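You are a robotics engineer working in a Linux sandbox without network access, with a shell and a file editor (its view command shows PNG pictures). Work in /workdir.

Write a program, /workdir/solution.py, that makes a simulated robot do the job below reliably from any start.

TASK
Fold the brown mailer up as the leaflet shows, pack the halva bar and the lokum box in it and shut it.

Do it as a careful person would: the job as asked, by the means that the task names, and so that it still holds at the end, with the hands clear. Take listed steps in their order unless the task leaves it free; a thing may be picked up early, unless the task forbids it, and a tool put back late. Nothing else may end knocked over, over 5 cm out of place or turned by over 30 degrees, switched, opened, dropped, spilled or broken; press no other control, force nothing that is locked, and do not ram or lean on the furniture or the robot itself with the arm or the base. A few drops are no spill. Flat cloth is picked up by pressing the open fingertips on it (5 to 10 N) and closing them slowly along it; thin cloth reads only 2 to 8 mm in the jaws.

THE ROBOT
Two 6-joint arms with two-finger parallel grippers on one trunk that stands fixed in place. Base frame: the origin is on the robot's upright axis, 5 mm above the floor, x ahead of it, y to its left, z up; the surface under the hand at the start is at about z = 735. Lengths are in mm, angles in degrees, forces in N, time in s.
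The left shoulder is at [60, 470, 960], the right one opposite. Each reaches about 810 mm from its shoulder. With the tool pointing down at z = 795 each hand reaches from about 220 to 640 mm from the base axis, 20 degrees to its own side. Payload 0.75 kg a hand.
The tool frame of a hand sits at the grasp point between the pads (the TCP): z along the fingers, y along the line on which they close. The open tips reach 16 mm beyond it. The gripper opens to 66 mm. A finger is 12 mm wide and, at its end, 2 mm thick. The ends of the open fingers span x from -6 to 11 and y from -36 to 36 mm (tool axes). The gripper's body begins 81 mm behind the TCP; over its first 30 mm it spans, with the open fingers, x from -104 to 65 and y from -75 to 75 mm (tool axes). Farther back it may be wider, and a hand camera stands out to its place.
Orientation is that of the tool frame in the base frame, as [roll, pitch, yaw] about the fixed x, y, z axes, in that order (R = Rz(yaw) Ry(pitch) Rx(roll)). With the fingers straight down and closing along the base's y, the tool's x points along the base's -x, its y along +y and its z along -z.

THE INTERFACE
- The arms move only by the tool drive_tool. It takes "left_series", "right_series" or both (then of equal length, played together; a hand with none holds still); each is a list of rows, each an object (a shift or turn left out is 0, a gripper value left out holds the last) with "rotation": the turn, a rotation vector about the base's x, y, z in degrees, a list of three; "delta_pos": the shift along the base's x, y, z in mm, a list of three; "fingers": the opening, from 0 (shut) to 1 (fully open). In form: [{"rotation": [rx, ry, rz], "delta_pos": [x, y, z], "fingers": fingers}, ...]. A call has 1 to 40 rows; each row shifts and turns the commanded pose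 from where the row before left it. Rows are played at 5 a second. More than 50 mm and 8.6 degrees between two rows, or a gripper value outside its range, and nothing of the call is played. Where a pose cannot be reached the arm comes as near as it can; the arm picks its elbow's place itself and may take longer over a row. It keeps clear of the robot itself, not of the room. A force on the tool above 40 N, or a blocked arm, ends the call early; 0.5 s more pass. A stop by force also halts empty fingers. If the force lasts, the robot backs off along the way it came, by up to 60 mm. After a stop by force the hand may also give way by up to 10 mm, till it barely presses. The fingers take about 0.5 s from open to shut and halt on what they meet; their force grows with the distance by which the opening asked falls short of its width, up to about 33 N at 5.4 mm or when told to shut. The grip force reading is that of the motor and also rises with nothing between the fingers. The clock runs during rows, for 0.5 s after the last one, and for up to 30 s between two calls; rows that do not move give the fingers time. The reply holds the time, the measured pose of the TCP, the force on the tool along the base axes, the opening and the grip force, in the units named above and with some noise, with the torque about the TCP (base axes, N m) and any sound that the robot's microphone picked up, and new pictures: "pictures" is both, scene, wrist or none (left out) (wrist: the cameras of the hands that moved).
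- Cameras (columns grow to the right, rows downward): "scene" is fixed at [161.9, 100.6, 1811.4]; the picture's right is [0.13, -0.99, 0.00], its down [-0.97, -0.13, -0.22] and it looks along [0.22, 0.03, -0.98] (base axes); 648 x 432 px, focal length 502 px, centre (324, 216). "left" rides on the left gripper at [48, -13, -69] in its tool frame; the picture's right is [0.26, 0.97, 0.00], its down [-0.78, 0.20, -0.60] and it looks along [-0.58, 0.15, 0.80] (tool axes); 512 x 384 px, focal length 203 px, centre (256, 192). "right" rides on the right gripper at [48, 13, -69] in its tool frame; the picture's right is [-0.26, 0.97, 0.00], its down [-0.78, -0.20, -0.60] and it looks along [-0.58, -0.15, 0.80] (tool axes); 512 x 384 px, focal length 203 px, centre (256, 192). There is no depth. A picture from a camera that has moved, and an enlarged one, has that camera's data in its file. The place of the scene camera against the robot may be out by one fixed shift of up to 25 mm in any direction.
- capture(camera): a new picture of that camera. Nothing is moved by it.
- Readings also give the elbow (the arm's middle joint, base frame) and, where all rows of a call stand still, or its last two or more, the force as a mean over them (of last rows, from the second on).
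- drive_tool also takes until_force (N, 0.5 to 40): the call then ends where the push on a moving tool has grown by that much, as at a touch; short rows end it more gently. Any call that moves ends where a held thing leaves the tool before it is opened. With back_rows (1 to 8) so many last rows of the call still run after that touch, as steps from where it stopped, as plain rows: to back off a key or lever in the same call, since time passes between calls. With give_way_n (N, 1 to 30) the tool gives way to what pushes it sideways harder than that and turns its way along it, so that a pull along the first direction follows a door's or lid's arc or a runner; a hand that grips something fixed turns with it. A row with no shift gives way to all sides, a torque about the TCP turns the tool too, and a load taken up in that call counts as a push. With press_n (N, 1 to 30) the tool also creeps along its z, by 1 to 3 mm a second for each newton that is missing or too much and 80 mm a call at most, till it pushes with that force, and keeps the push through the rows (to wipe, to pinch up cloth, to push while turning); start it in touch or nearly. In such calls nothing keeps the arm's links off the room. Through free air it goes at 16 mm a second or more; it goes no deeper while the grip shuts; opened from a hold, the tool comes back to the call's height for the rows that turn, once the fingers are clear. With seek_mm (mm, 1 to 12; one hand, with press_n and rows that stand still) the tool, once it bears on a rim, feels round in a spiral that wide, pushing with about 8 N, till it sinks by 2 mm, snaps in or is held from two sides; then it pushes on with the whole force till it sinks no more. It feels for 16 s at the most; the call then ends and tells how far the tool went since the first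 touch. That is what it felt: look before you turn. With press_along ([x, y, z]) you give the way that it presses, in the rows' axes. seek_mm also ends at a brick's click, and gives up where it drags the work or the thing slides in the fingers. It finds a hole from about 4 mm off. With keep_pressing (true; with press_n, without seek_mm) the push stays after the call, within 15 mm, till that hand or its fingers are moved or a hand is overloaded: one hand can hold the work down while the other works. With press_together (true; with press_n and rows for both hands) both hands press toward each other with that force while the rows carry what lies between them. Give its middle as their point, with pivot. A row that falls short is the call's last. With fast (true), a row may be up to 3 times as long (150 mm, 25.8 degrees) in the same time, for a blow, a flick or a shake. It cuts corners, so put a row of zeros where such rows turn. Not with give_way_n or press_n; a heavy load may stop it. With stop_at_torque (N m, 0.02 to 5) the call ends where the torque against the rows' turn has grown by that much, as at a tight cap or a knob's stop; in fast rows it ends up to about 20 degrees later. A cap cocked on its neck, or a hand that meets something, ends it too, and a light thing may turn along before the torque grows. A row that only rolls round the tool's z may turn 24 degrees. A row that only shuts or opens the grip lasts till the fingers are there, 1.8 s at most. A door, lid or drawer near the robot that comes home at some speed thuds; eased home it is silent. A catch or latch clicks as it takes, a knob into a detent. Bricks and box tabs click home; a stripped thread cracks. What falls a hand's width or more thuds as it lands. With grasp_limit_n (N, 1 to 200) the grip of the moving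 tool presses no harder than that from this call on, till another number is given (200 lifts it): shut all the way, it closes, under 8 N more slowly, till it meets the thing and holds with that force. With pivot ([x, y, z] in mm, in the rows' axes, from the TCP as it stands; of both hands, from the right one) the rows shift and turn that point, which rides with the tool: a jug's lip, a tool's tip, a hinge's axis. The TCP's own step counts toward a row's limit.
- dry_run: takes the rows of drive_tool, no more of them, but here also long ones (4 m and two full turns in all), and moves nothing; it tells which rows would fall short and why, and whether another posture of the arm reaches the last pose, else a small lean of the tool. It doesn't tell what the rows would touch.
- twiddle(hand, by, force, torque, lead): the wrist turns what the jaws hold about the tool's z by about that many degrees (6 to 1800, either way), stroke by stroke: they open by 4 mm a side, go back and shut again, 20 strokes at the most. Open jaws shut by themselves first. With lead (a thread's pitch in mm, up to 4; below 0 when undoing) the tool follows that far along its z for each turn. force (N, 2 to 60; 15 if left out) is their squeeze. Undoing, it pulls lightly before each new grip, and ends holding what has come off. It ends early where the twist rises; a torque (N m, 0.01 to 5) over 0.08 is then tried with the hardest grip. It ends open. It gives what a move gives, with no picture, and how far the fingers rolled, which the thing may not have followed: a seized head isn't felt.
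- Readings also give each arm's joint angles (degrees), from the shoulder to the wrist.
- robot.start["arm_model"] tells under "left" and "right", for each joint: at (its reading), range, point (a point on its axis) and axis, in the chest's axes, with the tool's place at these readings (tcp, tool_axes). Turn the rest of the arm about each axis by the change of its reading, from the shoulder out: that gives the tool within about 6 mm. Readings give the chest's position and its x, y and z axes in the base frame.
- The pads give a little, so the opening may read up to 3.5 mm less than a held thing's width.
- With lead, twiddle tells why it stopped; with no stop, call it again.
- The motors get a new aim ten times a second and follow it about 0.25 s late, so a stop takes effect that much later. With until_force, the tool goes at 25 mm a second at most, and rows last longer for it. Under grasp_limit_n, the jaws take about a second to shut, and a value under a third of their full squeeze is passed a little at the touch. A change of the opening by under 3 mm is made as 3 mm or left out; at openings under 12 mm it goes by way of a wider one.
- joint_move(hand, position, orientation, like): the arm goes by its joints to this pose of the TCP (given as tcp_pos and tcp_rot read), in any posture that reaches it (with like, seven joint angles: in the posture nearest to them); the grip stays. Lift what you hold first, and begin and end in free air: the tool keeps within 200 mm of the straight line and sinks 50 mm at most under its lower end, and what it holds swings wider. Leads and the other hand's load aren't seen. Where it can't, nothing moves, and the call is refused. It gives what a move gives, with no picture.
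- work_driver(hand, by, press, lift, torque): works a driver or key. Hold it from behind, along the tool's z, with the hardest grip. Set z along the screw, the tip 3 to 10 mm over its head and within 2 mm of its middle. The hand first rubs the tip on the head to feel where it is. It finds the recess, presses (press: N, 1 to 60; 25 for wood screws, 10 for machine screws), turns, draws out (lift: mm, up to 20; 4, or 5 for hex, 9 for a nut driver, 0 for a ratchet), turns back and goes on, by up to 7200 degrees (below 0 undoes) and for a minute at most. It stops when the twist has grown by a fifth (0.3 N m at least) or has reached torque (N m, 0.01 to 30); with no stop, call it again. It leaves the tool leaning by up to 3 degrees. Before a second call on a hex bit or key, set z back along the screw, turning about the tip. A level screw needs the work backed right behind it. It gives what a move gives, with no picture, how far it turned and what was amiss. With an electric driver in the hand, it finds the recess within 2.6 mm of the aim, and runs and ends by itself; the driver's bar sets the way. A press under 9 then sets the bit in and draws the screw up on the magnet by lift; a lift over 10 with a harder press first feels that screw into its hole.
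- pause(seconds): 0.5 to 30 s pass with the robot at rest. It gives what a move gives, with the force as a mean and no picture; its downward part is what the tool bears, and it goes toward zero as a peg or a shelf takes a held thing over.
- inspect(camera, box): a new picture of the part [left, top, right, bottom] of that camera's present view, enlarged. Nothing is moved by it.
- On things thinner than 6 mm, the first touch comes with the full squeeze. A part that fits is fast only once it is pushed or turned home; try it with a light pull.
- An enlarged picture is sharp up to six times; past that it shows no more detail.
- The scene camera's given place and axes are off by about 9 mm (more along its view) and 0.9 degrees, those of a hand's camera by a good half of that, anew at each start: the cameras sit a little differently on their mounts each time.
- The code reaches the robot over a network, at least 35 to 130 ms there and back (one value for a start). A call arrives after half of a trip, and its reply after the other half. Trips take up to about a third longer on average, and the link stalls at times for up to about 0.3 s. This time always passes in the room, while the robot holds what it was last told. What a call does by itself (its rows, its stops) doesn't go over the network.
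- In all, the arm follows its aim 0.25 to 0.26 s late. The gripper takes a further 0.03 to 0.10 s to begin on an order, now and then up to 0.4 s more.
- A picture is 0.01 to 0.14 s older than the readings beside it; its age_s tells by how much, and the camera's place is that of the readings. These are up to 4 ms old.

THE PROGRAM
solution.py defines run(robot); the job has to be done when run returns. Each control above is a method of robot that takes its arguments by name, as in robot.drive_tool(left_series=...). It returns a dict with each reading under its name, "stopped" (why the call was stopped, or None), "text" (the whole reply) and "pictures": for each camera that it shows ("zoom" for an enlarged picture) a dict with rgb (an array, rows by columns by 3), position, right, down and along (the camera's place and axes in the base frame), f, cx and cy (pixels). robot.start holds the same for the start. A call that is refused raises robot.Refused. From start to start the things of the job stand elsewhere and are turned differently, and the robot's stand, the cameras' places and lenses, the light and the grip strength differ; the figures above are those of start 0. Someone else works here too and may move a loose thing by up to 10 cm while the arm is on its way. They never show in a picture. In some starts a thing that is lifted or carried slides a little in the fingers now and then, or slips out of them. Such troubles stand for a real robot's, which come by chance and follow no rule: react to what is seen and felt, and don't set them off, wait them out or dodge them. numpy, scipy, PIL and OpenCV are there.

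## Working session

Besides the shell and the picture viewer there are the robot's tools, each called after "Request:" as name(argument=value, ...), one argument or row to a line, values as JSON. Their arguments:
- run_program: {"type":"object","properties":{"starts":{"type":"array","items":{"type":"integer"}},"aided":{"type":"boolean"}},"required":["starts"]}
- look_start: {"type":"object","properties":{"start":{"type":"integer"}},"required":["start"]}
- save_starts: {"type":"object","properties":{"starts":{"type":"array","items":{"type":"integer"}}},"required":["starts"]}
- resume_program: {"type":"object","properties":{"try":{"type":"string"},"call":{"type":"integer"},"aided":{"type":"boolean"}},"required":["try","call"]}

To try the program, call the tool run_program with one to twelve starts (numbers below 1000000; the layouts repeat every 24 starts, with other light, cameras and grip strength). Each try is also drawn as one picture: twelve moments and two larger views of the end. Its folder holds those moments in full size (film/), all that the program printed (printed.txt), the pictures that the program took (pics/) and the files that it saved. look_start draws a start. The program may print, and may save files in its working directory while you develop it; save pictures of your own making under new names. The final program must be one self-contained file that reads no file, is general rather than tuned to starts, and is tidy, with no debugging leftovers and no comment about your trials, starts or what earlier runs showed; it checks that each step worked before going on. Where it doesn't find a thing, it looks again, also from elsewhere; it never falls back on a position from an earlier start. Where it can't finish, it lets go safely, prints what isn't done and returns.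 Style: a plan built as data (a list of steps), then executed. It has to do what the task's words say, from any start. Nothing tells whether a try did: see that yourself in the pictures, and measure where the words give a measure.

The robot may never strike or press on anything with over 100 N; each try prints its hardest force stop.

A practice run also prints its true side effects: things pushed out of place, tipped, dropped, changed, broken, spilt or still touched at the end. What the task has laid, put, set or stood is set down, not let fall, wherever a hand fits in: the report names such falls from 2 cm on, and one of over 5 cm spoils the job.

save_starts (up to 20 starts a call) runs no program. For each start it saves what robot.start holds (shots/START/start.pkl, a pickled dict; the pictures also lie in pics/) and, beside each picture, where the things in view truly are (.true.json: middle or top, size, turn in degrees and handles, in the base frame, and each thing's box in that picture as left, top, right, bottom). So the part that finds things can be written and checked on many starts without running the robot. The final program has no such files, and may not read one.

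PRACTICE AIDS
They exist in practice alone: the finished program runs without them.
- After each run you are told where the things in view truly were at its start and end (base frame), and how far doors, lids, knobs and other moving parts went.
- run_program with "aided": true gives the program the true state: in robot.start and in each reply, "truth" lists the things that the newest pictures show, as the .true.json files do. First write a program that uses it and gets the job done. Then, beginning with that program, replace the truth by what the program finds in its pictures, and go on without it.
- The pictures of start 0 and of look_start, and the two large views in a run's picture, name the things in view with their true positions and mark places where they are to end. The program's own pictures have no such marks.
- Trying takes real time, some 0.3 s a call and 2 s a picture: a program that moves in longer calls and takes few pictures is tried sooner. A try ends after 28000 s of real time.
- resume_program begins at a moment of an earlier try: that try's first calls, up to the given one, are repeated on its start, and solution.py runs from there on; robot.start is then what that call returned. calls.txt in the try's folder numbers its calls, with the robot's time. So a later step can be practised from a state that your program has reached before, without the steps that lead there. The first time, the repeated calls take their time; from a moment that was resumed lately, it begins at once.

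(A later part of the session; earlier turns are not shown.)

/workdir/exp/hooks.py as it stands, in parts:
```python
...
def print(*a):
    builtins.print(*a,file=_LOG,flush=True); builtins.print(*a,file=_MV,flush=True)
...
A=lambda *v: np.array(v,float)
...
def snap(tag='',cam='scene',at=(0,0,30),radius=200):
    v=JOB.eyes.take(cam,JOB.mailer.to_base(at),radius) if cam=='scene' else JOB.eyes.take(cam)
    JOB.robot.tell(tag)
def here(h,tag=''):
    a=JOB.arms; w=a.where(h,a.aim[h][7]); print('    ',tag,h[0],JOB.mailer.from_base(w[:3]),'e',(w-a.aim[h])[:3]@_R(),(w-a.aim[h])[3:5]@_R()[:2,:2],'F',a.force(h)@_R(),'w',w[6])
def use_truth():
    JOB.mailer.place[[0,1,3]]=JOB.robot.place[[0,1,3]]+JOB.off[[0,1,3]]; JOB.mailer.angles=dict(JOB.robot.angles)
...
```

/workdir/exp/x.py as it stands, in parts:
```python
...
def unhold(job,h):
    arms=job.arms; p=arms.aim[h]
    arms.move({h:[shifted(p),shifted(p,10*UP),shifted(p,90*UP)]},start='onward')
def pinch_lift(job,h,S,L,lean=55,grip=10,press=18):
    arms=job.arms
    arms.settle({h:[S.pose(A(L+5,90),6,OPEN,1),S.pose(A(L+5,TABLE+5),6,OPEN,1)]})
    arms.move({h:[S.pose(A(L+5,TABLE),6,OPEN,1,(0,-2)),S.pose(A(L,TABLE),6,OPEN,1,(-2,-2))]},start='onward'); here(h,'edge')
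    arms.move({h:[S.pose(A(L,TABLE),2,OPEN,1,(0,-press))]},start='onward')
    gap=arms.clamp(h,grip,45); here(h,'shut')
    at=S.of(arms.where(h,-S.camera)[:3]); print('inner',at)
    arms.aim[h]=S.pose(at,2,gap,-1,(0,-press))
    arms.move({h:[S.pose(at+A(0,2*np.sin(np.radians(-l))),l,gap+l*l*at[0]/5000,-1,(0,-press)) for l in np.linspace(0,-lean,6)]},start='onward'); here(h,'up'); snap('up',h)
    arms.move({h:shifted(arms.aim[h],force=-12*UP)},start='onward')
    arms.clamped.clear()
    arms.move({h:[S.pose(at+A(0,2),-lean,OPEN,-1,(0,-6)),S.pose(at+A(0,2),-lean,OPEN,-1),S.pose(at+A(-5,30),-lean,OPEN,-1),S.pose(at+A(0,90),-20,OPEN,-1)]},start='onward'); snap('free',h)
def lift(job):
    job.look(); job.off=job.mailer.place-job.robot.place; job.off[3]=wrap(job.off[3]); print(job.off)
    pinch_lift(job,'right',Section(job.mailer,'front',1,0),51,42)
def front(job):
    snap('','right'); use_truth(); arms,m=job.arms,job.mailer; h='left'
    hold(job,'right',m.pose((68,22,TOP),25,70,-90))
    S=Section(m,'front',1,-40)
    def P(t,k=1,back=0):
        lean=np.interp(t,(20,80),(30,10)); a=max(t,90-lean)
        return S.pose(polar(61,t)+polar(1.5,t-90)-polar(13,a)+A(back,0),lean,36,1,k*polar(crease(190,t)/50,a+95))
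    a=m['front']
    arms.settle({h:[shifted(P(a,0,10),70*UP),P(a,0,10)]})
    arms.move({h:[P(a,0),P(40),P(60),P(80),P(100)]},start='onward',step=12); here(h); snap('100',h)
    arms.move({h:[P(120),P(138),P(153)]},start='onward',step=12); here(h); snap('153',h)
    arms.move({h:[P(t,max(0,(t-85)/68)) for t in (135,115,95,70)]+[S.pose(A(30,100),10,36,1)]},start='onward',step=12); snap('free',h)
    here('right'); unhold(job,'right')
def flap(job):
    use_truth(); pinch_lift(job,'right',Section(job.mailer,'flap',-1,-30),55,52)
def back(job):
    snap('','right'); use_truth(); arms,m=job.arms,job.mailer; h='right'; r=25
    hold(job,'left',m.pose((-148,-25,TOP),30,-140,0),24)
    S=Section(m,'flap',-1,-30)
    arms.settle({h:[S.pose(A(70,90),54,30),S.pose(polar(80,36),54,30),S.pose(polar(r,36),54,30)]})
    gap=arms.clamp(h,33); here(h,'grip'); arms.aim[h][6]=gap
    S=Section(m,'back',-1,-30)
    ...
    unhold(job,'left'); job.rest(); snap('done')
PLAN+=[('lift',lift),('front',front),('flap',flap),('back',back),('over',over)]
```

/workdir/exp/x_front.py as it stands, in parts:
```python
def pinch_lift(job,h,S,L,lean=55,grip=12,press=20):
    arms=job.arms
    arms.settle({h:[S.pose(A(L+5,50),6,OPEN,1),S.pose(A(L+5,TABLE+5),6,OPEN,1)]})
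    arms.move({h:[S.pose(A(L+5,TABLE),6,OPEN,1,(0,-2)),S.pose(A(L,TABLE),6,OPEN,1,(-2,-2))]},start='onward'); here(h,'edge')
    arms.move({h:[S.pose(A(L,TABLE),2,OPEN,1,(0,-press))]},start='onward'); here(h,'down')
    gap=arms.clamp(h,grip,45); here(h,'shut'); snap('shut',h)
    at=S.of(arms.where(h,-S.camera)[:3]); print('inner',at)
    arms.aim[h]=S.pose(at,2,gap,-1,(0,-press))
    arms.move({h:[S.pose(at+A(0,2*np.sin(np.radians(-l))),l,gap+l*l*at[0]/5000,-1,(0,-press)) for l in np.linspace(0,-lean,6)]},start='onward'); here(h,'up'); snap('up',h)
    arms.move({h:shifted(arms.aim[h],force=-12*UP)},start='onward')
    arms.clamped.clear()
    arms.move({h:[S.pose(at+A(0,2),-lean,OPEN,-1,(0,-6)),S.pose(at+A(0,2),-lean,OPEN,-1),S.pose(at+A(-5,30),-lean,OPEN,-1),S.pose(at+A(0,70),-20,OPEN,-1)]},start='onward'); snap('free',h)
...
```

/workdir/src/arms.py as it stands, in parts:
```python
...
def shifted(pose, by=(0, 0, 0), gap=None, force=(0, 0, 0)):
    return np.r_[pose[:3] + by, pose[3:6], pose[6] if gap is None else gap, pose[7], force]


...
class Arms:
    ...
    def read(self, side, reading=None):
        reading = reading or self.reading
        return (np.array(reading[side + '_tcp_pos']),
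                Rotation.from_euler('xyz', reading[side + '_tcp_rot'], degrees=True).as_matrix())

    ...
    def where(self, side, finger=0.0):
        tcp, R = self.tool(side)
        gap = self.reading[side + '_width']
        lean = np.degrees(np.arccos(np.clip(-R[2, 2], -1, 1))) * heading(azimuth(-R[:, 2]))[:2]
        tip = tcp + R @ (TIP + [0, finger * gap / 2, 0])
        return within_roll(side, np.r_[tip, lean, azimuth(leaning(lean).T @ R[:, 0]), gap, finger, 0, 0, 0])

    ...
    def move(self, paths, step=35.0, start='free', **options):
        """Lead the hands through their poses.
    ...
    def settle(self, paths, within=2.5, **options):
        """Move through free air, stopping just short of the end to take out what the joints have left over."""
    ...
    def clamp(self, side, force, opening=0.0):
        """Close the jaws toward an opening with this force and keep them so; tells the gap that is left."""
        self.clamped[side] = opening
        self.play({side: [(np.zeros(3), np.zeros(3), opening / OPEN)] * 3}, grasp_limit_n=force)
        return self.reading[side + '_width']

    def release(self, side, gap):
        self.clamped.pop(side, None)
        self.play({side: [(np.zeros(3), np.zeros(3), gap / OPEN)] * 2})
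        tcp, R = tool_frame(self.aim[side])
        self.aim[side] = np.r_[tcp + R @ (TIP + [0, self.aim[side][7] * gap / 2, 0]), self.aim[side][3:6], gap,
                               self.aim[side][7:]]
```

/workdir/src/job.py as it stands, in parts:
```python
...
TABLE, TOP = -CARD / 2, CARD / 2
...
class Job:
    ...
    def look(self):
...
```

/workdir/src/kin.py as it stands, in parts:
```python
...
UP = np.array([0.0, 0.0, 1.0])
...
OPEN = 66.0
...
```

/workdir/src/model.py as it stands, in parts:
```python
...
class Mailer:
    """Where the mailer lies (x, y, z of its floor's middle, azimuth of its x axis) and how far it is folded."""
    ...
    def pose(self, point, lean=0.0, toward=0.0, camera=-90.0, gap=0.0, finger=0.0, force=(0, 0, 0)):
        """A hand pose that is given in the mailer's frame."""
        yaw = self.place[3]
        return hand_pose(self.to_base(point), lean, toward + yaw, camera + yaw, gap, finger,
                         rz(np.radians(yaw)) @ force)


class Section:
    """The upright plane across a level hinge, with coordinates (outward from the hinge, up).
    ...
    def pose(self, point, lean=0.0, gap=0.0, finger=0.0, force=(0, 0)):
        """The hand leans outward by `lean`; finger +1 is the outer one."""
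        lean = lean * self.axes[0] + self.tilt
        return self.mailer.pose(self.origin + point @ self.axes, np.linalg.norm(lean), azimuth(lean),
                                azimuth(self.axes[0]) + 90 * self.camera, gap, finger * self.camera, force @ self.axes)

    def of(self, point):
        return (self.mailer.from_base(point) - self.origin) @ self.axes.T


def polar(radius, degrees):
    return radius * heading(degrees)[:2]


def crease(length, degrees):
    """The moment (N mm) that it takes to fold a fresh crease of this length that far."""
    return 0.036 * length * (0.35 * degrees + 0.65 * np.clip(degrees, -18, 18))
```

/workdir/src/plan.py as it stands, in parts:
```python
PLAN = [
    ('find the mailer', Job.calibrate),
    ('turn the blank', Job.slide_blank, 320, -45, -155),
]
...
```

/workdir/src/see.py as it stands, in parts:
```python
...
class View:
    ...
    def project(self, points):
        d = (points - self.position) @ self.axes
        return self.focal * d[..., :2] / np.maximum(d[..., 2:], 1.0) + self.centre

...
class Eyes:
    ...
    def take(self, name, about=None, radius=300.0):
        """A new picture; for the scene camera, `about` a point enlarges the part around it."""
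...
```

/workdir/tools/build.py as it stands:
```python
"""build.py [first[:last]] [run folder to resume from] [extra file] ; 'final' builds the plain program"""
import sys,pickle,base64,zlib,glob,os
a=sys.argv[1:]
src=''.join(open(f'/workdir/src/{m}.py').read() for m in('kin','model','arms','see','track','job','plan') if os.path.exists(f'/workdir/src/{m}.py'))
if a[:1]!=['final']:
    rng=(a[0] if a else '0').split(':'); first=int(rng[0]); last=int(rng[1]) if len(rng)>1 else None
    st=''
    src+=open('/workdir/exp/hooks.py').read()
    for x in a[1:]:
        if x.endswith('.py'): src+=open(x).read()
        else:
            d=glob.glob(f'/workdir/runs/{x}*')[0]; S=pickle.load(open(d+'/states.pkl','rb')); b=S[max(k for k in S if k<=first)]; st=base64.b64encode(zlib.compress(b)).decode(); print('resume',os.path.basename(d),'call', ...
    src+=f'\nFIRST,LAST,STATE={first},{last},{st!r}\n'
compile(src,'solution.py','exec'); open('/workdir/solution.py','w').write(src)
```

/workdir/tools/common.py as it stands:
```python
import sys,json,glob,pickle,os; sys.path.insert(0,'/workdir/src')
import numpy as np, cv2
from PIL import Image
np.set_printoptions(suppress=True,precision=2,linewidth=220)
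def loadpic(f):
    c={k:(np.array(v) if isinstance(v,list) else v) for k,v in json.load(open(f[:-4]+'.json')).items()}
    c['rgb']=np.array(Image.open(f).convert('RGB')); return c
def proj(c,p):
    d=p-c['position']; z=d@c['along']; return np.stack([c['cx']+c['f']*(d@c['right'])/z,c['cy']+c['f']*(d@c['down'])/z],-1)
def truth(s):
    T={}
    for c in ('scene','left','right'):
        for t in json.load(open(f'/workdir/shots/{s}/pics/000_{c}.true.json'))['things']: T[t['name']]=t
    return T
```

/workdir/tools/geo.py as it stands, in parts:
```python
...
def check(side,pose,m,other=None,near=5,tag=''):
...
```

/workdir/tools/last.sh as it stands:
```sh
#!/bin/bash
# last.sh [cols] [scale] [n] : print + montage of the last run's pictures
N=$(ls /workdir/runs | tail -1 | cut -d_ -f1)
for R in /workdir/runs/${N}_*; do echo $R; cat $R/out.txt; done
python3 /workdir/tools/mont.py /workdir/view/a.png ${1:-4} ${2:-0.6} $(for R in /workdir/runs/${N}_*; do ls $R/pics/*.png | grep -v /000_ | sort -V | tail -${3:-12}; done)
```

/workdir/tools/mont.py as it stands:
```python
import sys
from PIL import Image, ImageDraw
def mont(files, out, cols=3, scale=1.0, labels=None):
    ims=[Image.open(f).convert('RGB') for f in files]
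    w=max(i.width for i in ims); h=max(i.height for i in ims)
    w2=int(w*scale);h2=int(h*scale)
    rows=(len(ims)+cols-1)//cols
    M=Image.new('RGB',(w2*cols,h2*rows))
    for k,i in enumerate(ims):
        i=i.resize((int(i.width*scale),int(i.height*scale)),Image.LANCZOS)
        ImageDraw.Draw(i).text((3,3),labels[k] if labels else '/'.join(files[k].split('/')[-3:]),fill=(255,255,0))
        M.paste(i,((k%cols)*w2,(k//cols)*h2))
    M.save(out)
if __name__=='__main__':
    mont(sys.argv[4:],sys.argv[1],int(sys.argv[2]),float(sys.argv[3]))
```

View /workdir/view/a.png

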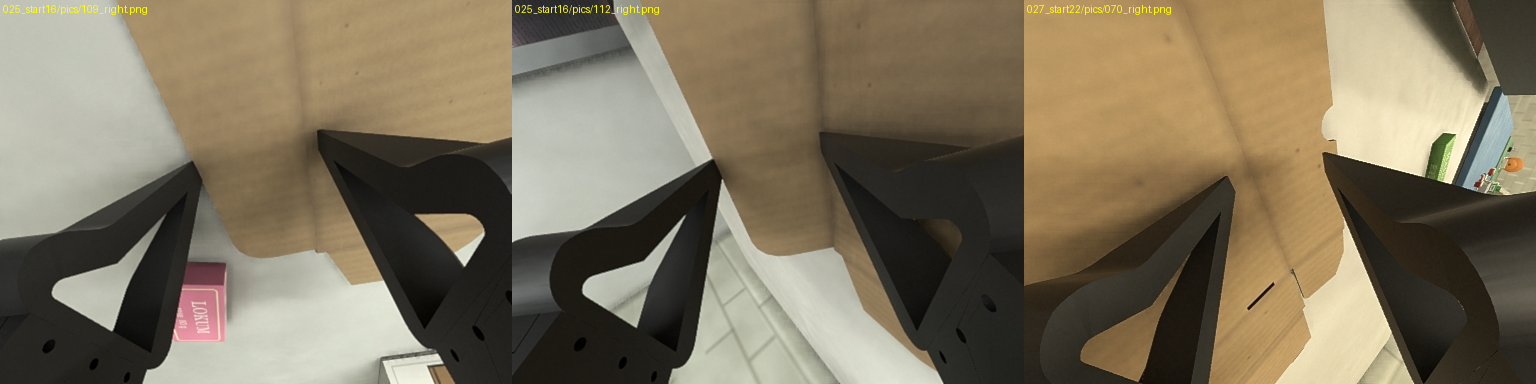

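```bash
cd /workdir && python3 - <<'E'
s=open('exp/x.py').read()
s=s.replace("grip=10,press=18","grip=12,press=20")
s=s.replace("for l in np.linspace(0,-lean,6)]},start='onward'); here(h,'up'); snap('up',h)","for l in (1.5,1,.5,0,-1,-3,*np.linspace(-8,-lean,4))]},start='onward'); here(h,'up'); snap('up',h); held=arms.reading[h+'_width']>46.5")
s=s.replace("-20,OPEN,-1)]},start='onward'); snap('free',h)\n","-20,OPEN,-1)]},start='onward'); snap('free',h)\n    if not held and tries: use_truth(); pinch_lift(job,h,S,L,lean,grip,press,tries-1)\n").replace("press=20):","press=20,tries=2):")
s=s.replace("a=m['front']\n","a=max(m['front'],14)\n")
open('exp/x.py','w').write(s)
E
python3 tools/build.py 2 027 exp/x.py; sed -n '42,47p' runs/027*/calls.txt | cut -c1-100
```

```text
resume 027_start22 call 45
42 82.9 s drive_tool
43 88.1 s drive_tool
44 91.3 s drive_tool
45 91.5 s inspect
46 91.9 s inspect
47 96.1 s drive_tool
```

Request:
resume_program(
  try="027_start22",
  call=45,
  aided=true,
)

```text
start 22: the program ran to its end; ended at 222 s after 62 calls; force stops 0; side effects: sweet box left side is still touched; picture: runs/028_start22/film.png
truly, at the start (base frame, mm): brown mailer middle [330.0, -123.0, 743.0], turned -112.0 degrees; halva bar middle [325.0, 365.0, 750.0], turned 23.0 degrees; brown mailer inside top [333.0, -125.0, 744.0], turned -112.0 degrees; lokum box middle [337.0, -503.0, 751.0], turned -94.0 degrees; brown mailer left outer wall middle [378.0, -4.0, 743.0], turned to -0.0 degrees (shut 90.0, open 0.0); brown mailer left wall top middle [391.0, 28.0, 743.0], turned to 0.0 degrees (shut 90.0, open 0.0); brown mailer left front ear middle [294.0, 22.0, 743.0], turned to -0.0 degrees (shut 90.0, open 0.0); brown mailer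 left inner wall middle [404.0, 59.0, 743.0], turned to 0.0 degrees (shut 90.0, open 0.0); brown mailer right lid wing middle [453.0, -292.0, 743.0], turned to 0.0 degrees (shut 90.0, open 0.0); brown mailer right back ear middle [365.0, -269.0, 743.0], turned to 0.0 degrees (shut 90.0, open 0.0); brown mailer left back ear middle [457.0, -44.0, 743.0], turned to 0.0 degrees (shut 90.0, open 0.0); brown mailer right outer wall middle [281.0, -242.0, 743.0], turned to -0.0 degrees (shut 90.0, open 0.0); brown mailer right wall top middle [268.0, -274.0, 743.0], turned to 0.0 degrees (shut 90.0, open 0.0); brown mailer lid middle [494.0, -190.0, 743.0], turned to -0.0 degrees (shut 90.0, open 0.0); brown mailer front wall middle [247.0, -89.0, 743.0], turned to 0.0 degrees (shut 90.0, open 0.0); brown mailer back wall middle [413.0, -157.0, 743.0], turned to -0.0 degrees (shut 90.0, open 0.0)
truly, at the end (base frame, mm): brown mailer middle [343.0, -83.0, 743.0], turned -157.0 degrees; halva bar middle [325.0, 365.0, 750.0], turned 23.0 degrees; brown mailer inside top [344.0, -87.0, 744.0], turned -157.0 degrees; lokum box middle [337.0, -503.0, 751.0], turned -94.0 degrees; brown mailer left wall top middle [492.0, -18.0, 743.0], turned to 0.2 degrees (shut 90.0, open 0.0); brown mailer left outer wall middle [461.0, -32.0, 743.0], turned to -0.0 degrees (shut 90.0, open 0.0); brown mailer left inner wall middle [523.0, -5.0, 743.0], turned to 0.2 degrees (shut 90.0, open 0.0); brown mailer left front ear middle [426.0, 29.0, 770.0], turned to -1.1 degrees (shut 90.0, open 0.0); brown mailer tuck flap middle [445.0, -321.0, 754.0], turned to 25.8 degrees (shut 90.0, open 0.0); brown mailer left back ear middle [489.0, -116.0, 743.0], turned to -0.0 degrees (shut 90.0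, open 0.0); brown mailer lid middle [413.0, -246.0, 743.0], turned to -0.0 degrees (shut 90.0, open 0.0); brown mailer front wall middle [315.0, -19.0, 771.0], turned to 69.3 degrees (shut 90.0, open 0.0); brown mailer left lid wing middle [514.0, -203.0, 743.0], turned to 0.1 degrees (shut 90.0, open 0.0); brown mailer right lid wing middle [313.0, -290.0, 743.0], turned to 0.1 degrees (shut 90.0, open 0.0); brown mailer back wall middle [378.0, -165.0, 743.0], turned to 0.0 degrees (shut 90.0, open 0.0); brown mailer right back ear middle [266.0, -212.0, 743.0], turned to 0.1 degrees (shut 90.0, open 0.0)
truly, parts that move: brown mailer left outer wall turns from 90 (shut) to 0 (open) degrees: -0 at the start, -0 to 0.1 on the way, -0 at the end; brown mailer left wall top turns from 90 (shut) to 0 (open) degrees: 0 at the start, 0 to 0.2 on the way, 0.2 at the end; brown mailer left front ear turns from 90 (shut) to 0 (open) degrees: -0 at the start, -2.6 to -0 on the way, -1.1 at the end; brown mailer left inner wall turns from 90 (shut) to 0 (open) degrees: 0 at the start, 0 to 0.2 on the way, 0.2 at the end; brown mailer right lid wing turns from 90 (shut) to 0 (open) degrees: 0 at the start, 0 to 0.1 on the way, 0.1 at the end; brown mailer right back ear turns from 90 (shut) to 0 (open) degrees: 0 at the start, 0 to 0.2 on the way, 0.1 at the end; brown mailer left back ear turns from 90 (shut) to 0 (open) degrees: 0 at the start, 0 to 0 on the way, -0 at the end; brown mailer right outer wall turns from 90 (shut) to 0 (open) degrees: -0 at the start, -0 to 0.3 on the way, 0.3 at the end
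```

```bash
cd /workdir && tools/last.sh 4 0.6 12
```

```text
/workdir/runs/028_start22
== 2 lift (call 46, 91.5 s)
[-3.7  0.2  1.5  0.1]
     edge r [  -2.4 -108.    -2.4] e [-2.4  2.  -0.9] [-0.1 -0. ] F [ -8.4 -10.9  -0.5] w 65.8
     shut r [  -1.9 -107.2   -2.2] e [-1.9  2.8 -0.7] [ 0.5 -0.6] F [-5.7 -7.6 15.6] w 65.1
inner [-16.8   0.7]
     up r [ -1.1 -43.7   1.9] e [-1.1 -1.5 -0.1] [-0.3 -1.3] F [-4.8 -4.  17.4] w 44.5
54   TRUE up [ 327.  -56.  743. -153.]  front=9 RfEa=-1
57   TRUE free [ 327.  -59.  743. -153.]  front=9 RfEa=-0
     edge r [   1.1 -112.3   -2.3] e [ 1.1 -2.3 -0.8] [-0.2  0.2] F [ -8.4 -10.8   0.5] w 66.0
     shut r [  -2.9 -102.7   -2.2] e [-2.9  7.3 -0.7] [ 0.  -0.6] F [-7.4 -6.6 17. ] w 63.1
inner [-19.4   0.6]
     up r [ -0.3 -41.8   1.9] e [-0.3 -2.2 -0.1] [-0.4 -0.7] F [-7.4 -4.3 19.2] w 42.6
64   TRUE up [ 333.  -72.  743. -152.]  front=10 RfEa=-1
67   TRUE free [ 334.  -75.  743. -152.]  front=10 RfEa=-1
     edge r [   2.3 -114.2   -2.3] e [ 2.3 -4.2 -0.8] [0.1 0. ] F [-6.8 -8.6 -0.2] w 66.0
     shut r [   2.7 -110.    -2. ] e [ 2.7 -0.  -0.5] [ 0.  -0.4] F [-1.  -4.4 15.4] w 62.4
inner [-11.3   0.6]
     up r [ -0.1 -50.6   1.9] e [-0.1 -3.  -0. ] [-0.3 -1.2] F [-3.6 -2.9 18.5] w 46.5
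74   TRUE up [ 334.  -76.  743. -151.]  front=10 RfEa=-1
77   TRUE free [ 334.  -78.  743. -151.]  front=10 RfEa=-1
== 3 front (call 77, 161.8 s)
78   TRUE  [ 334.  -78.  743. -151.]  front=10 RfEa=-1
     hold r [68.2 21.4  2.6] e [ 0.2 -0.6  1.1] [-0.1  0. ] F [-1.1 -1.6 25. ] w 0.0
      l [-47.3 -51.2  48.8] e [-7.3  1.   1.3] [ 0.6 -1. ] F [ -0.5 -18.6   2.2] w 35.9
85   TRUE 100 [ 347.  -89.  743. -159.]  front=78 RfEa=-1
      l [-42.6 -16.5  23.7] e [-2.6  0.4  0.5] [ 0.3 -0.3] F [ -1.  -17.7  10. ] w 35.8
87   TRUE 153 [ 347.  -89.  743. -159.]  front=136 LfEa=-3 RfEa=-3
89   TRUE free [ 347.  -89.  743. -159.]  front=70 LfEa=-1 RfEa=-1
      r [65.5 26.6  2.4] e [-2.5  4.6  0.9] [ 0.4 -0.3] F [ 0.5  2.2 27.3] w 0.0
== 4 flap (call 90, 188.1 s)
     edge r [-29.4 293.6  -0.3] e [0.6 4.1 1.2] [ 0.1 -0.1] F [-0.8  4.1 10.1] w 66.0
     shut r [-29.3 289.2  -0.9] e [ 0.7 -0.3  0.6] [0.  0.4] F [ 0.1  3.5 28.3] w 60.3
inner [-5.5  1.6]
     up r [-30.7 235.2   3.6] e [-0.7  6.2  0.4] [-1.5  1.2] F [ 7.5  5.9 23.4] w 51.4
97   TRUE up [ 347.  -89.  743. -159.]  front=69 flap=53 LfEa=-1 RfEa=-1
100   TRUE free [ 343.  -83.  743. -157.]  front=69 flap=26 LfEa=-1 RfEa=1
== 5 back (call 100, 213.5 s)
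101   TRUE  [ 343.  -83.  743. -157.]  front=69 flap=26 LfEa=-1 RfEa=1
   ! 106 ['left hand out of reach, approached as far as the arm can: row 6 (row 6: joint 2 at its end (1 is at the shoulder); short by 8.0 mm and 1.0 degrees)']
FAILED Trouble('an arm could not reach its pose')
107   TRUE fail [ 343.  -83.  743. -157.]  front=69 flap=26 LfEa=-1 RfEa=1
end 107 221.3
```

```bash
cd /workdir && cp exp/x.py exp/xa.py && cat > exp/y.py <<'E'
def probe(job):
    job.look(); arms=job.arms; h='right'; S=Section(job.mailer,'front',1,0); L=51; press=20
    arms.settle({h:[S.pose(A(L+5,90),6,OPEN,1),S.pose(A(L+5,TABLE+5),6,OPEN,1)]})
    arms.move({h:[S.pose(A(L+5,TABLE),6,OPEN,1,(0,-2)),S.pose(A(L,TABLE),6,OPEN,1,(-2,-2))]},start='onward'); here(h,'edge')
    arms.move({h:[S.pose(A(L,TABLE),2,OPEN,1,(0,-press))]},start='onward')
    gap=arms.clamp(h,12,45); here(h,'shut')
    at=S.of(arms.where(h,-S.camera)[:3]); print('inner',at)
    arms.aim[h]=S.pose(at,2,gap,-1,(0,-press))
    v=job.eyes.take(h); c=v.project(arms.where(h,1)[:3]); print(c)
    for l in (2,0,-3,-8,-13,-18,-22,-26,-30,-35,-40):
        arms.move({h:S.pose(at+A(0,2*np.sin(np.radians(-l))),l,gap+l*l*at[0]/5000,-1,(0,-press))},start='onward',step=12)
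        job.robot.inspect(camera=h,box=np.r_[c-(40,30),c+(40,30)].astype(int).tolist())
        print(l,arms.reading[h+'_width'],arms.reading[h+'_finger_force'],S.of(arms.where(h,-1)[:3]),S.of(arms.where(h,1)[:3]),job.robot.angles['front'],job.robot.place)
PLAN+=[('probe',probe)]
E
python3 tools/build.py 2 027 exp/y.py
```

```text
resume 027_start22 call 45
```

Request:
resume_program(
  try="027_start22",
  call=45,
  aided=true,
)

```text
start 22: the program ran to its end; ended at 120 s after 30 calls; force stops 0; side effects: sweet box is still touched; picture: runs/029_start22/film.png
truly, at the start (base frame, mm): brown mailer middle [330.0, -123.0, 743.0], turned -112.0 degrees; halva bar middle [325.0, 365.0, 750.0], turned 23.0 degrees; brown mailer inside top [333.0, -125.0, 744.0], turned -112.0 degrees; lokum box middle [337.0, -503.0, 751.0], turned -94.0 degrees; brown mailer left outer wall middle [378.0, -4.0, 743.0], turned to -0.0 degrees (shut 90.0, open 0.0); brown mailer left wall top middle [391.0, 28.0, 743.0], turned to 0.0 degrees (shut 90.0, open 0.0); brown mailer left front ear middle [294.0, 22.0, 743.0], turned to -0.0 degrees (shut 90.0, open 0.0); brown mailer left inner wall middle [404.0, 59.0, 743.0], turned to 0.0 degrees (shut 90.0, open 0.0); brown mailer right lid wing middle [453.0, -292.0, 743.0], turned to 0.0 degrees (shut 90.0, open 0.0); brown mailer right back ear middle [365.0, -269.0, 743.0], turned to 0.0 degrees (shut 90.0, open 0.0); brown mailer left back ear middle [457.0, -44.0, 743.0], turned to 0.0 degrees (shut 90.0, open 0.0); brown mailer right outer wall middle [281.0, -242.0, 743.0], turned to -0.0 degrees (shut 90.0, open 0.0); brown mailer right wall top middle [268.0, -274.0, 743.0], turned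 to 0.0 degrees (shut 90.0, open 0.0); brown mailer lid middle [494.0, -190.0, 743.0], turned to -0.0 degrees (shut 90.0, open 0.0); brown mailer front wall middle [247.0, -89.0, 743.0], turned to 0.0 degrees (shut 90.0, open 0.0); brown mailer back wall middle [413.0, -157.0, 743.0], turned to -0.0 degrees (shut 90.0, open 0.0)
truly, at the end (base frame, mm): brown mailer middle [325.0, -54.0, 743.0], turned -153.0 degrees; halva bar middle [325.0, 365.0, 750.0], turned 23.0 degrees; brown mailer inside top [327.0, -58.0, 744.0], turned -153.0 degrees; lokum box middle [337.0, -503.0, 751.0], turned -94.0 degrees; brown mailer front wall middle [285.0, 25.0, 747.0], turned to 9.0 degrees (shut 90.0, open 0.0); brown mailer left front ear middle [393.0, 79.0, 747.0], turned to -0.0 degrees (shut 90.0, open 0.0); brown mailer right front ear middle [177.0, -31.0, 747.0], turned to -0.6 degrees (shut 90.0, open 0.0); brown mailer left outer wall middle [440.0, 4.0, 743.0], turned to 0.2 degrees (shut 90.0, open 0.0); brown mailer right outer wall middle [210.0, -113.0, 743.0], turned to 0.2 degrees (shut 90.0, open 0.0); brown mailer back wall middle [366.0, -134.0, 743.0], turned to 0.0 degrees (shut 90.0, open 0.0); brown mailer left wall top middle [470.0, 19.0, 743.0], turned to -0.0 degrees (shut 90.0, open 0.0); brown mailer right wall top middle [180.0, -128.0, 743.0], turned to -0.0 degrees (shut 90.0, open 0.0); brown mailer left back ear middle [473.0, -78.0, 743.0], turned to 0.2 degrees (shut 90.0, open 0.0); brown mailer right back ear middle [257.0, -188.0, 743.0], turned to 0.0 degrees (shut 90.0, open 0.0); brown mailer left inner wall middle [500.0, 34.0, 743.0], turned to -0.0 degrees (shut 90.0, open 0.0); brown mailer right inner wall middle [150.0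, -143.0, 743.0], turned to -0.0 degrees (shut 90.0, open 0.0)
truly, parts that move: brown mailer left outer wall turns from 90 (shut) to 0 (open) degrees: -0 at the start, -0 to 0.2 on the way, 0.2 at the end; brown mailer left wall top turns from 90 (shut) to 0 (open) degrees: 0 at the start, 0 to 0 on the way, -0 at the end; brown mailer left front ear turns from 90 (shut) to 0 (open) degrees: -0 at the start, -0 to -0 on the way, -0 at the end; brown mailer left inner wall turns from 90 (shut) to 0 (open) degrees: 0 at the start, 0 to 0 on the way, -0 at the end; brown mailer right lid wing turns from 90 (shut) to 0 (open) degrees: 0 at the start, 0 to 0 on the way, 0 at the end; brown mailer right back ear turns from 90 (shut) to 0 (open) degrees: 0 at the start, 0 to 0 on the way, 0 at the end; brown mailer left back ear turns from 90 (shut) to 0 (open) degrees: 0 at the start, 0 to 0.2 on the way, 0.2 at the end; brown mailer right outer wall turns from 90 (shut) to 0 (open) degrees: -0 at the start, -0 to 0.2 on the way, 0.2 at the end
```

```bash
cd /workdir && tools/last.sh 4 0.55 12
```

```text
/workdir/runs/029_start22
== 2 probe (call 46, 91.5 s)
     edge r [  -0.4 -110.5   -2.4] e [-0.4 -0.5 -0.9] [0.2 0.1] F [ -9.4 -12.2  -2. ] w 66.0
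     shut r [  -0.1 -109.5   -2. ] e [-0.1  0.5 -0.5] [ 0.6 -0.3] F [-5.  -6.3 15.2] w 65.3
inner [-14.8   0.7]
[321.2 157.5]
2 65.3 10.5 [-14.7   0.7] [50.6 -1.5] 1.1 [ 325.  -52.  743. -154.]
0 65.3 10.5 [-15.1   0.8] [50.2  0.9] 3.7 [ 325.  -52.  743. -154.]
-3 65.0 9.4 [-14.9   0.8] [50.   3.9] 7.1 [ 325.  -52.  743. -154.]
-8 64.6 11.3 [-14.7   0.8] [49.3  9.8] 13.7 [ 325.  -52.  743. -154.]
-13 64.1 9.9 [-15.   1.] [47.6 14.9] 19.5 [ 325.  -52.  743. -154.]
-18 63.4 10.5 [-14.7   1.2] [45.7 20.5] 26.0 [ 325.  -52.  743. -154.]
-22 46.0 0.0 [-10.9   1.3] [32.  18.1] 9.0 [ 325.  -53.  743. -153.]
-26 45.8 0.2 [-10.6   1.3] [30.9 20.8] 9.0 [ 325.  -53.  743. -153.]
-30 45.6 0.0 [-10.8   1.4] [29.  23.6] 9.0 [ 325.  -53.  743. -153.]
-35 45.4 0.1 [-11.    1.9] [26.6 27.4] 9.0 [ 325.  -53.  743. -153.]
-40 45.2 0.1 [-12.7   2. ] [22.7 30.1] 9.0 [ 325.  -54.  743. -153.]
end 75 119.3
```

View /workdir/view/a.png

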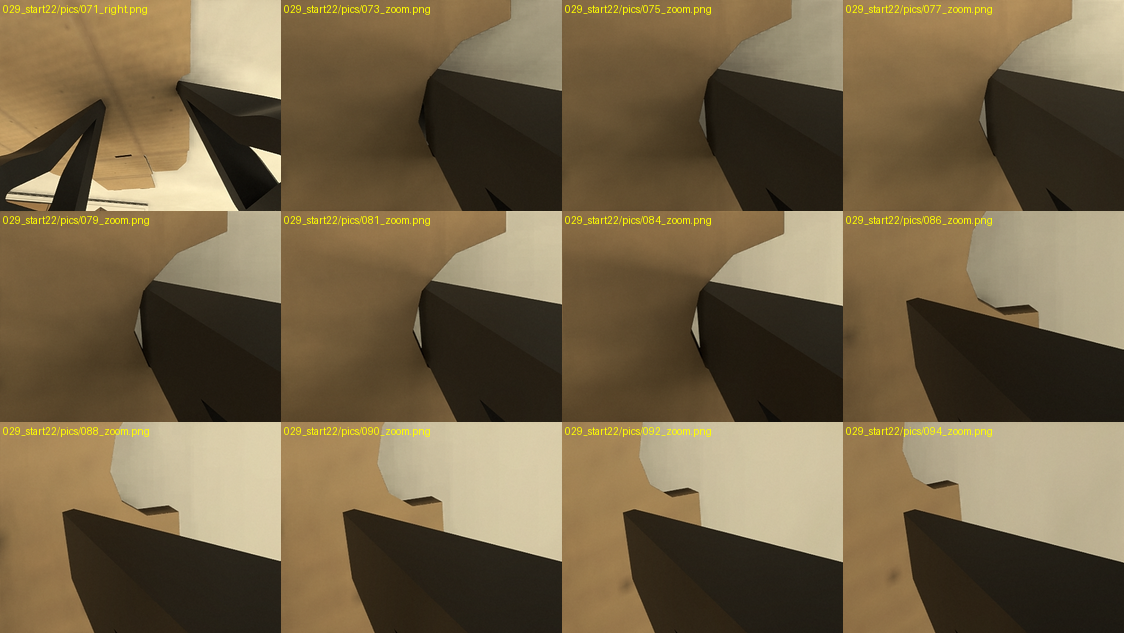

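```bash
cd /workdir && cat > /tmp/g.py <<'E'
import sys; sys.path.insert(0,'/workdir/tools')
from geo import *
m=Mailer([322,-50,738,-154])
S=Section(m,'front',1,-22,-8)
hold=m.pose((15,36,1.5),36,80,-30)
check('right',hold,m,tag='hold',near=10)
def P(t):
    lean=np.interp(t,(20,150),(40,25)); a=max(t,112-lean)
    return S.pose(polar(61,t)+polar(1.5,t-90)-polar(12,a)+polar(3,-lean),lean)
for t in (20,60,100,150):
    m.angles={'front':t}; check('left',P(t),m,hold,2,tag=f'front{t}')
E
python3 /tmp/g.py; python3 - <<'E'
s=open('/workdir/exp/x.py').read()
a=s.index('def front(job)'); b=s.index('def flap(job)')
s=s[:a]+'''def front(job):
    snap('','right'); use_truth(); arms,m=job.arms,job.mailer; h='left'
    hold(job,'right',m.pose((15,36,TOP),36,80,-30))
    S=Section(m,'front',1,-22,-8)
    def P(t,k=1,back=0):
        lean=np.interp(t,(20,150),(40,25)); a=max(t,112-lean)
        return S.pose(polar(61,t)+polar(1.5,t-90)-polar(12,a)+polar(3,-lean)+A(back,0),lean,0,0,k*polar(crease(190,t)/50,a+95))
    a=max(m['front'],14)
    arms.settle({h:[shifted(P(a,0,10),70*UP),P(a,0,10)]})
    arms.move({h:[P(a,0),P(30),P(45),P(60),P(80),P(100)]},start='onward',step=12); here(h); snap('100',h)
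    arms.move({h:[P(120),P(138),P(153)]},start='onward',step=12); here(h); snap('153',h)
    arms.move({h:[P(t,max(0,(t-85)/68)) for t in (135,115,95,70)]+[S.pose(A(40,100),20)]},start='onward',step=12); snap('free',h)
    here('right'); unhold(job,'right')
def carry(job,h,x,y,yaw):
    use_truth(); arms,m=job.arms,job.mailer; a=m['front']
    def P(m,r,g): return Section(m,'front',1,-30).pose(polar(r,a),90-a,g)
    arms.settle({h:[P(m,120,30),P(m,40,30)]}); arms.aim[h][6]=arms.clamp(h,25); here(h,'grip')
    way=A(x,y,m.place[2],yaw)-m.place
    arms.move({h:[P(Mailer(m.place+k*way),40,3) for k in np.linspace(0,1,5)]},start='onward',step=20)
    m.place+=way; arms.release(h,30); arms.move({h:P(m,120,30)},start='onward'); snap('carried',h)
'''+s[b:]
s=s.replace("grip=12","grip=20").replace("arms.clamp(h,grip,45)","arms.clamp(h,grip,L-5)").replace("arms.reading[h+'_width']>46.5","arms.reading[h+'_finger_force']>4; print(arms.reading[h+'_finger_force'])").replace("tries=2","tries=0")
s=s.replace("('flap',flap)","('carry',carry,'left',300,-70,-145),('flap',flap)")
open('/workdir/exp/x.py','w').write(s)
E
python3 tools/build.py 2 027 exp/x.py
```

```text
hold r q [41, 37, 109, 65, 36, -10]  str401 minX277 f+/floor -1; f-/floor -1; f-/back 5
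front20 l q [54, 32, 123, -45, -20, 127]  str338 minX210 f-/front -0
front60 l q [55, 29, 115, 83, 13, 1]  str372 minX228 f-/front 0
front100 l q [56, 32, 103, 39, 19, 47]  str422 minX248 f+/front 2; f-/front -0
front150 l q [57, 41, 88, 23, 29, 64]  str475 minX268 f+/front -0; f-/front -1
resume 027_start22 call 45
```

Request:
resume_program(
  try="027_start22",
  call=45,
  aided=true,
)

```text
start 22: the program ran to its end; ended at 143 s after 27 calls; force stops 0; side effects: none; picture: runs/030_start22/film.png
truly, at the start (base frame, mm): brown mailer middle [330.0, -123.0, 743.0], turned -112.0 degrees; halva bar middle [325.0, 365.0, 750.0], turned 23.0 degrees; brown mailer inside top [333.0, -125.0, 744.0], turned -112.0 degrees; lokum box middle [337.0, -503.0, 751.0], turned -94.0 degrees; brown mailer left outer wall middle [378.0, -4.0, 743.0], turned to -0.0 degrees (shut 90.0, open 0.0); brown mailer left wall top middle [391.0, 28.0, 743.0], turned to 0.0 degrees (shut 90.0, open 0.0); brown mailer left front ear middle [294.0, 22.0, 743.0], turned to -0.0 degrees (shut 90.0, open 0.0); brown mailer left inner wall middle [404.0, 59.0, 743.0], turned to 0.0 degrees (shut 90.0, open 0.0); brown mailer right lid wing middle [453.0, -292.0, 743.0], turned to 0.0 degrees (shut 90.0, open 0.0); brown mailer right back ear middle [365.0, -269.0, 743.0], turned to 0.0 degrees (shut 90.0, open 0.0); brown mailer left back ear middle [457.0, -44.0, 743.0], turned to 0.0 degrees (shut 90.0, open 0.0); brown mailer right outer wall middle [281.0, -242.0, 743.0], turned to -0.0 degrees (shut 90.0, open 0.0); brown mailer right wall top middle [268.0, -274.0, 743.0], turned to 0.0 degrees (shut 90.0, open 0.0); brown mailer lid middle [494.0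, -190.0, 743.0], turned to -0.0 degrees (shut 90.0, open 0.0); brown mailer front wall middle [247.0, -89.0, 743.0], turned to 0.0 degrees (shut 90.0, open 0.0); brown mailer back wall middle [413.0, -157.0, 743.0], turned to -0.0 degrees (shut 90.0, open 0.0)
truly, at the end (base frame, mm): brown mailer middle [332.0, -65.0, 743.0], turned -154.0 degrees; halva bar middle [325.0, 365.0, 750.0], turned 23.0 degrees; brown mailer inside top [333.0, -69.0, 744.0], turned -154.0 degrees; lokum box middle [337.0, -503.0, 751.0], turned -94.0 degrees; brown mailer front wall middle [292.0, 14.0, 745.0], turned to 4.5 degrees (shut 90.0, open 0.0); brown mailer back wall middle [372.0, -146.0, 743.0], turned to -0.0 degrees (shut 90.0, open 0.0); brown mailer left front ear middle [401.0, 67.0, 745.0], turned to -0.0 degrees (shut 90.0, open 0.0); brown mailer right back ear middle [263.0, -198.0, 743.0], turned to 0.1 degrees (shut 90.0, open 0.0); brown mailer right outer wall middle [216.0, -123.0, 743.0], turned to 0.1 degrees (shut 90.0, open 0.0); brown mailer lid middle [411.0, -224.0, 743.0], turned to 0.0 degrees (shut 90.0, open 0.0); brown mailer right front ear middle [184.0, -41.0, 745.0], turned to 0.0 degrees (shut 90.0, open 0.0); brown mailer left back ear middle [479.0, -90.0, 743.0], turned to 0.0 degrees (shut 90.0, open 0.0); brown mailer left outer wall middle [447.0, -8.0, 743.0], turned to 0.2 degrees (shut 90.0, open 0.0); brown mailer right wall top middle [186.0, -138.0, 743.0], turned to -0.0 degrees (shut 90.0, open 0.0); brown mailer right lid wing middle [313.0, -274.0, 743.0], turned to 0.1 degrees (shut 90.0, open 0.0); brown mailer left wall top middle [477.0, 7.0, 743.0], turned to -0.1 degrees (shut 90.0, open 0.0)
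truly, parts that move: brown mailer left outer wall turns from 90 (shut) to 0 (open) degrees: -0 at the start, -0 to 0.5 on the way, 0.2 at the end; brown mailer left wall top turns from 90 (shut) to 0 (open) degrees: 0 at the start, -0.1 to 0 on the way, -0.1 at the end; brown mailer left front ear turns from 90 (shut) to 0 (open) degrees: -0 at the start, -0 to -0 on the way, -0 at the end; brown mailer left inner wall turns from 90 (shut) to 0 (open) degrees: 0 at the start, 0 to 0 on the way, -0 at the end; brown mailer right lid wing turns from 90 (shut) to 0 (open) degrees: 0 at the start, 0 to 0.1 on the way, 0.1 at the end; brown mailer right back ear turns from 90 (shut) to 0 (open) degrees: 0 at the start, 0 to 0.1 on the way, 0.1 at the end; brown mailer left back ear turns from 90 (shut) to 0 (open) degrees: 0 at the start, 0 to 0 on the way, 0 at the end; brown mailer right outer wall turns from 90 (shut) to 0 (open) degrees: -0 at the start, -0 to 0.2 on the way, 0.1 at the end
```

```bash
cd /workdir && tools/last.sh 4 0.6 12
```

```text
/workdir/runs/030_start22
== 2 lift (call 46, 91.5 s)
[-3.6  0.2  1.5  0.1]
     edge r [   0.6 -111.9   -2.4] e [ 0.6 -1.9 -0.9] [0.  0.4] F [ -9.2 -12.5  -2. ] w 66.0
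     shut r [   1.7 -108.1   -1.9] e [ 1.7  1.9 -0.4] [ 0.2 -0.4] F [-0.1 -3.6 15.8] w 62.5
inner [-13.3   0.7]
     up r [  2.3 -49.7   1.4] e [ 2.3 -4.  -0.6] [-0.7 -0.8] F [-3.9 -5.1 16.4] w 43.7
54   TRUE up [ 328.  -62.  743. -152.]  front=2 LOu=0
0.1
57   TRUE free [ 329.  -65.  743. -152.]  front=3
== 3 front (call 57, 116.0 s)
58   TRUE  [ 329.  -65.  743. -152.]  front=3
     hold r [14.2 35.2  2.1] e [-0.8 -0.8  0.6] [ 0.1 -0.2] F [ 3.5  3.1 27.9] w 0.0
      l [-22.  -52.3  50.6] e [-0.   2.3  3.7] [-0.2 -1.3] F [ 1.  -9.5  2.6] w 0.0
65   TRUE 100 [ 331.  -67.  743. -153.]  front=4
      l [-21.3 -25.4  11.6] e [  0.7  -6.7 -10.8] [-0.3  1.2] F [  0.5 -10.7   2.7] w 0.0
67   TRUE 153 [ 331.  -67.  743. -153.]  front=4
69   TRUE free [ 331.  -67.  743. -153.]  front=4
      r [14.  37.7  2.4] e [-1.   1.7  0.9] [ 0.2 -0.5] F [ 5.9  4.5 26.5] w 0.0
== 4 carry (call 70, 140.7 s)
   ! 71 ["left hand out of reach, approached as far as the arm can: row 4 (row 4: the arm can't take that pose from this posture; short by 18.0 mm and 3.0 degrees)"]
FAILED Trouble('an arm could not reach its pose')
72   TRUE fail [ 332.  -65.  743. -154.]  front=4
end 72 142.4
```

```bash
cd /workdir
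python3 - <<'E'
s=open('/workdir/exp/x.py').read()
a=s.index('    def P(t,k=1,back=0)'); b=s.index("    arms.move({h:[P(120),P(138),P(153)]}")
s=s[:a]+'''    def P(t,k=1):
        lean=np.interp(t,(20,150),(40,25)); a=max(t,90-lean)
        return S.pose(polar(61,t)+polar(1.5,t-90)-polar(12,a),lean,30,1,k*polar(crease(190,t)/50,a+95))
    arms.settle({h:[S.pose(A(72,70),40,30,1),S.pose(A(72,6),40,30,1)]})
    a=max(m['front'],9); x=61*np.cos(np.radians(a))-min(12,61*np.sin(np.radians(a))*.84)
    arms.move({h:[S.pose(A(70,1),40,30,1,(0,-3)),S.pose(A(x,1),40,30,1,(-4,-3))]},start='onward',step=12); here(h); snap('under',h)
    arms.move({h:[P(a+5),P(45),P(60),P(80),P(100)]},start='onward',step=12); here(h); snap('100',h)
'''+s[b:]
s=s.replace("grip=20,press=20","grip=15,press=22").replace("L-5)","L-8)").replace("S.pose(A(40,100),20)","S.pose(A(40,100),20,30,1)")
open('/workdir/exp/x.py','w').write(s)
E
python3 tools/build.py 2 027 exp/x.py
```

```text
resume 027_start22 call 45
```

Request:
resume_program(
  try="027_start22",
  call=45,
  aided=true,
)

```text
start 22: the program ran to its end; ended at 132 s after 22 calls; force stops 1, the hardest at 40 N; side effects: sweet box is still touched; picture: runs/031_start22/film.png
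truly, at the start (base frame, mm): brown mailer middle [330.0, -123.0, 743.0], turned -112.0 degrees; halva bar middle [325.0, 365.0, 750.0], turned 23.0 degrees; brown mailer inside top [333.0, -125.0, 744.0], turned -112.0 degrees; lokum box middle [337.0, -503.0, 751.0], turned -94.0 degrees; brown mailer left outer wall middle [378.0, -4.0, 743.0], turned to -0.0 degrees (shut 90.0, open 0.0); brown mailer left wall top middle [391.0, 28.0, 743.0], turned to 0.0 degrees (shut 90.0, open 0.0); brown mailer left front ear middle [294.0, 22.0, 743.0], turned to -0.0 degrees (shut 90.0, open 0.0); brown mailer left inner wall middle [404.0, 59.0, 743.0], turned to 0.0 degrees (shut 90.0, open 0.0); brown mailer right lid wing middle [453.0, -292.0, 743.0], turned to 0.0 degrees (shut 90.0, open 0.0); brown mailer right back ear middle [365.0, -269.0, 743.0], turned to 0.0 degrees (shut 90.0, open 0.0); brown mailer left back ear middle [457.0, -44.0, 743.0], turned to 0.0 degrees (shut 90.0, open 0.0); brown mailer right outer wall middle [281.0, -242.0, 743.0], turned to -0.0 degrees (shut 90.0, open 0.0); brown mailer right wall top middle [268.0, -274.0, 743.0], turned to 0.0 degrees (shut 90.0, open 0.0); brown mailer lid middle [494.0, -190.0, 743.0], turned to -0.0 degrees (shut 90.0, open 0.0); brown mailer front wall middle [247.0, -89.0, 743.0], turned to 0.0 degrees (shut 90.0, open 0.0); brown mailer back wall middle [413.0, -157.0, 743.0], turned to -0.0 degrees (shut 90.0, open 0.0)
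truly, at the end (base frame, mm): brown mailer middle [329.0, -57.0, 743.0], turned -153.0 degrees; halva bar middle [325.0, 365.0, 750.0], turned 23.0 degrees; brown mailer inside top [331.0, -60.0, 744.0], turned -153.0 degrees; lokum box middle [337.0, -503.0, 751.0], turned -94.0 degrees; brown mailer front wall middle [289.0, 23.0, 743.0], turned to 0.4 degrees (shut 90.0, open 0.0); brown mailer back wall middle [369.0, -137.0, 743.0], turned to 0.0 degrees (shut 90.0, open 0.0); brown mailer left front ear middle [398.0, 76.0, 743.0], turned to 0.1 degrees (shut 90.0, open 0.0); brown mailer right back ear middle [260.0, -190.0, 743.0], turned to 0.0 degrees (shut 90.0, open 0.0); brown mailer right outer wall middle [214.0, -114.0, 743.0], turned to 0.1 degrees (shut 90.0, open 0.0); brown mailer lid middle [409.0, -215.0, 743.0], turned to -0.0 degrees (shut 90.0, open 0.0); brown mailer left back ear middle [477.0, -81.0, 743.0], turned to 0.0 degrees (shut 90.0, open 0.0); brown mailer right front ear middle [182.0, -32.0, 743.0], turned to 0.0 degrees (shut 90.0, open 0.0); brown mailer left outer wall middle [445.0, 1.0, 743.0], turned to 0.1 degrees (shut 90.0, open 0.0); brown mailer right wall top middle [184.0, -129.0, 743.0], turned to 0.0 degrees (shut 90.0, open 0.0); brown mailer right lid wing middle [311.0, -265.0, 743.0], turned to 0.0 degrees (shut 90.0, open 0.0); brown mailer left lid wing middle [507.0, -167.0, 743.0], turned to 0.0 degrees (shut 90.0, open 0.0)
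truly, parts that move: brown mailer left outer wall turns from 90 (shut) to 0 (open) degrees: -0 at the start, -0 to 0.1 on the way, 0.1 at the end; brown mailer left wall top turns from 90 (shut) to 0 (open) degrees: 0 at the start, 0 to 0 on the way, 0 at the end; brown mailer left front ear turns from 90 (shut) to 0 (open) degrees: -0 at the start, -0 to 0.1 on the way, 0.1 at the end; brown mailer left inner wall turns from 90 (shut) to 0 (open) degrees: 0 at the start, 0 to 0 on the way, -0 at the end; brown mailer right lid wing turns from 90 (shut) to 0 (open) degrees: 0 at the start, 0 to 0 on the way, 0 at the end; brown mailer right back ear turns from 90 (shut) to 0 (open) degrees: 0 at the start, 0 to 0 on the way, 0 at the end; brown mailer left back ear turns from 90 (shut) to 0 (open) degrees: 0 at the start, 0 to 0 on the way, 0 at the end; brown mailer right outer wall turns from 90 (shut) to 0 (open) degrees: -0 at the start, -0 to 0.1 on the way, 0.1 at the end
```

```bash
cd /workdir && tools/last.sh 4 0.6 12
```

```text
/workdir/runs/031_start22
== 2 lift (call 46, 91.5 s)
[-3.6  0.2  1.5  0.1]
     edge r [  -3.8 -107.4   -2.2] e [-3.8  2.6 -0.7] [-0.2 -0.1] F [-9.  -9.8 -0.5] w 65.8
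     shut r [  -3.9 -106.6   -1.9] e [-3.9  3.4 -0.4] [ 0.4 -0.3] F [-3.8 -5.3 16.6] w 64.9
inner [-17.2   0.7]
     up r [ -2.9 -43.1   2. ] e [-2.9 -1.3 -0. ] [ 0.3 -0.8] F [-5.8 -2.6 17.9] w 41.5
55   TRUE up [ 328.  -56.  743. -153.]  
0.1
58   TRUE free [ 328.  -58.  743. -153.]  
== 3 front (call 58, 116.8 s)
59   TRUE  [ 328.  -58.  743. -153.]  
     hold r [14.2 34.2  2.2] e [-0.8 -1.8  0.7] [-0.3  0.3] F [ 3.9  1.5 27.1] w 0.0
   ! 66 ['stopped in row 3 (left hand): the force on the tool passed its limit at 40 N (the readings are from after the stop); the commanded pose is now the measured one']
FAILED Trouble('stopped in row 3 (left hand): the force on the tool passed its limit at 40 N (the readings are from after the stop); the commanded pose is now the measured one')
67   TRUE fail [ 329.  -57.  743. -153.]  
end 67 132.2
```

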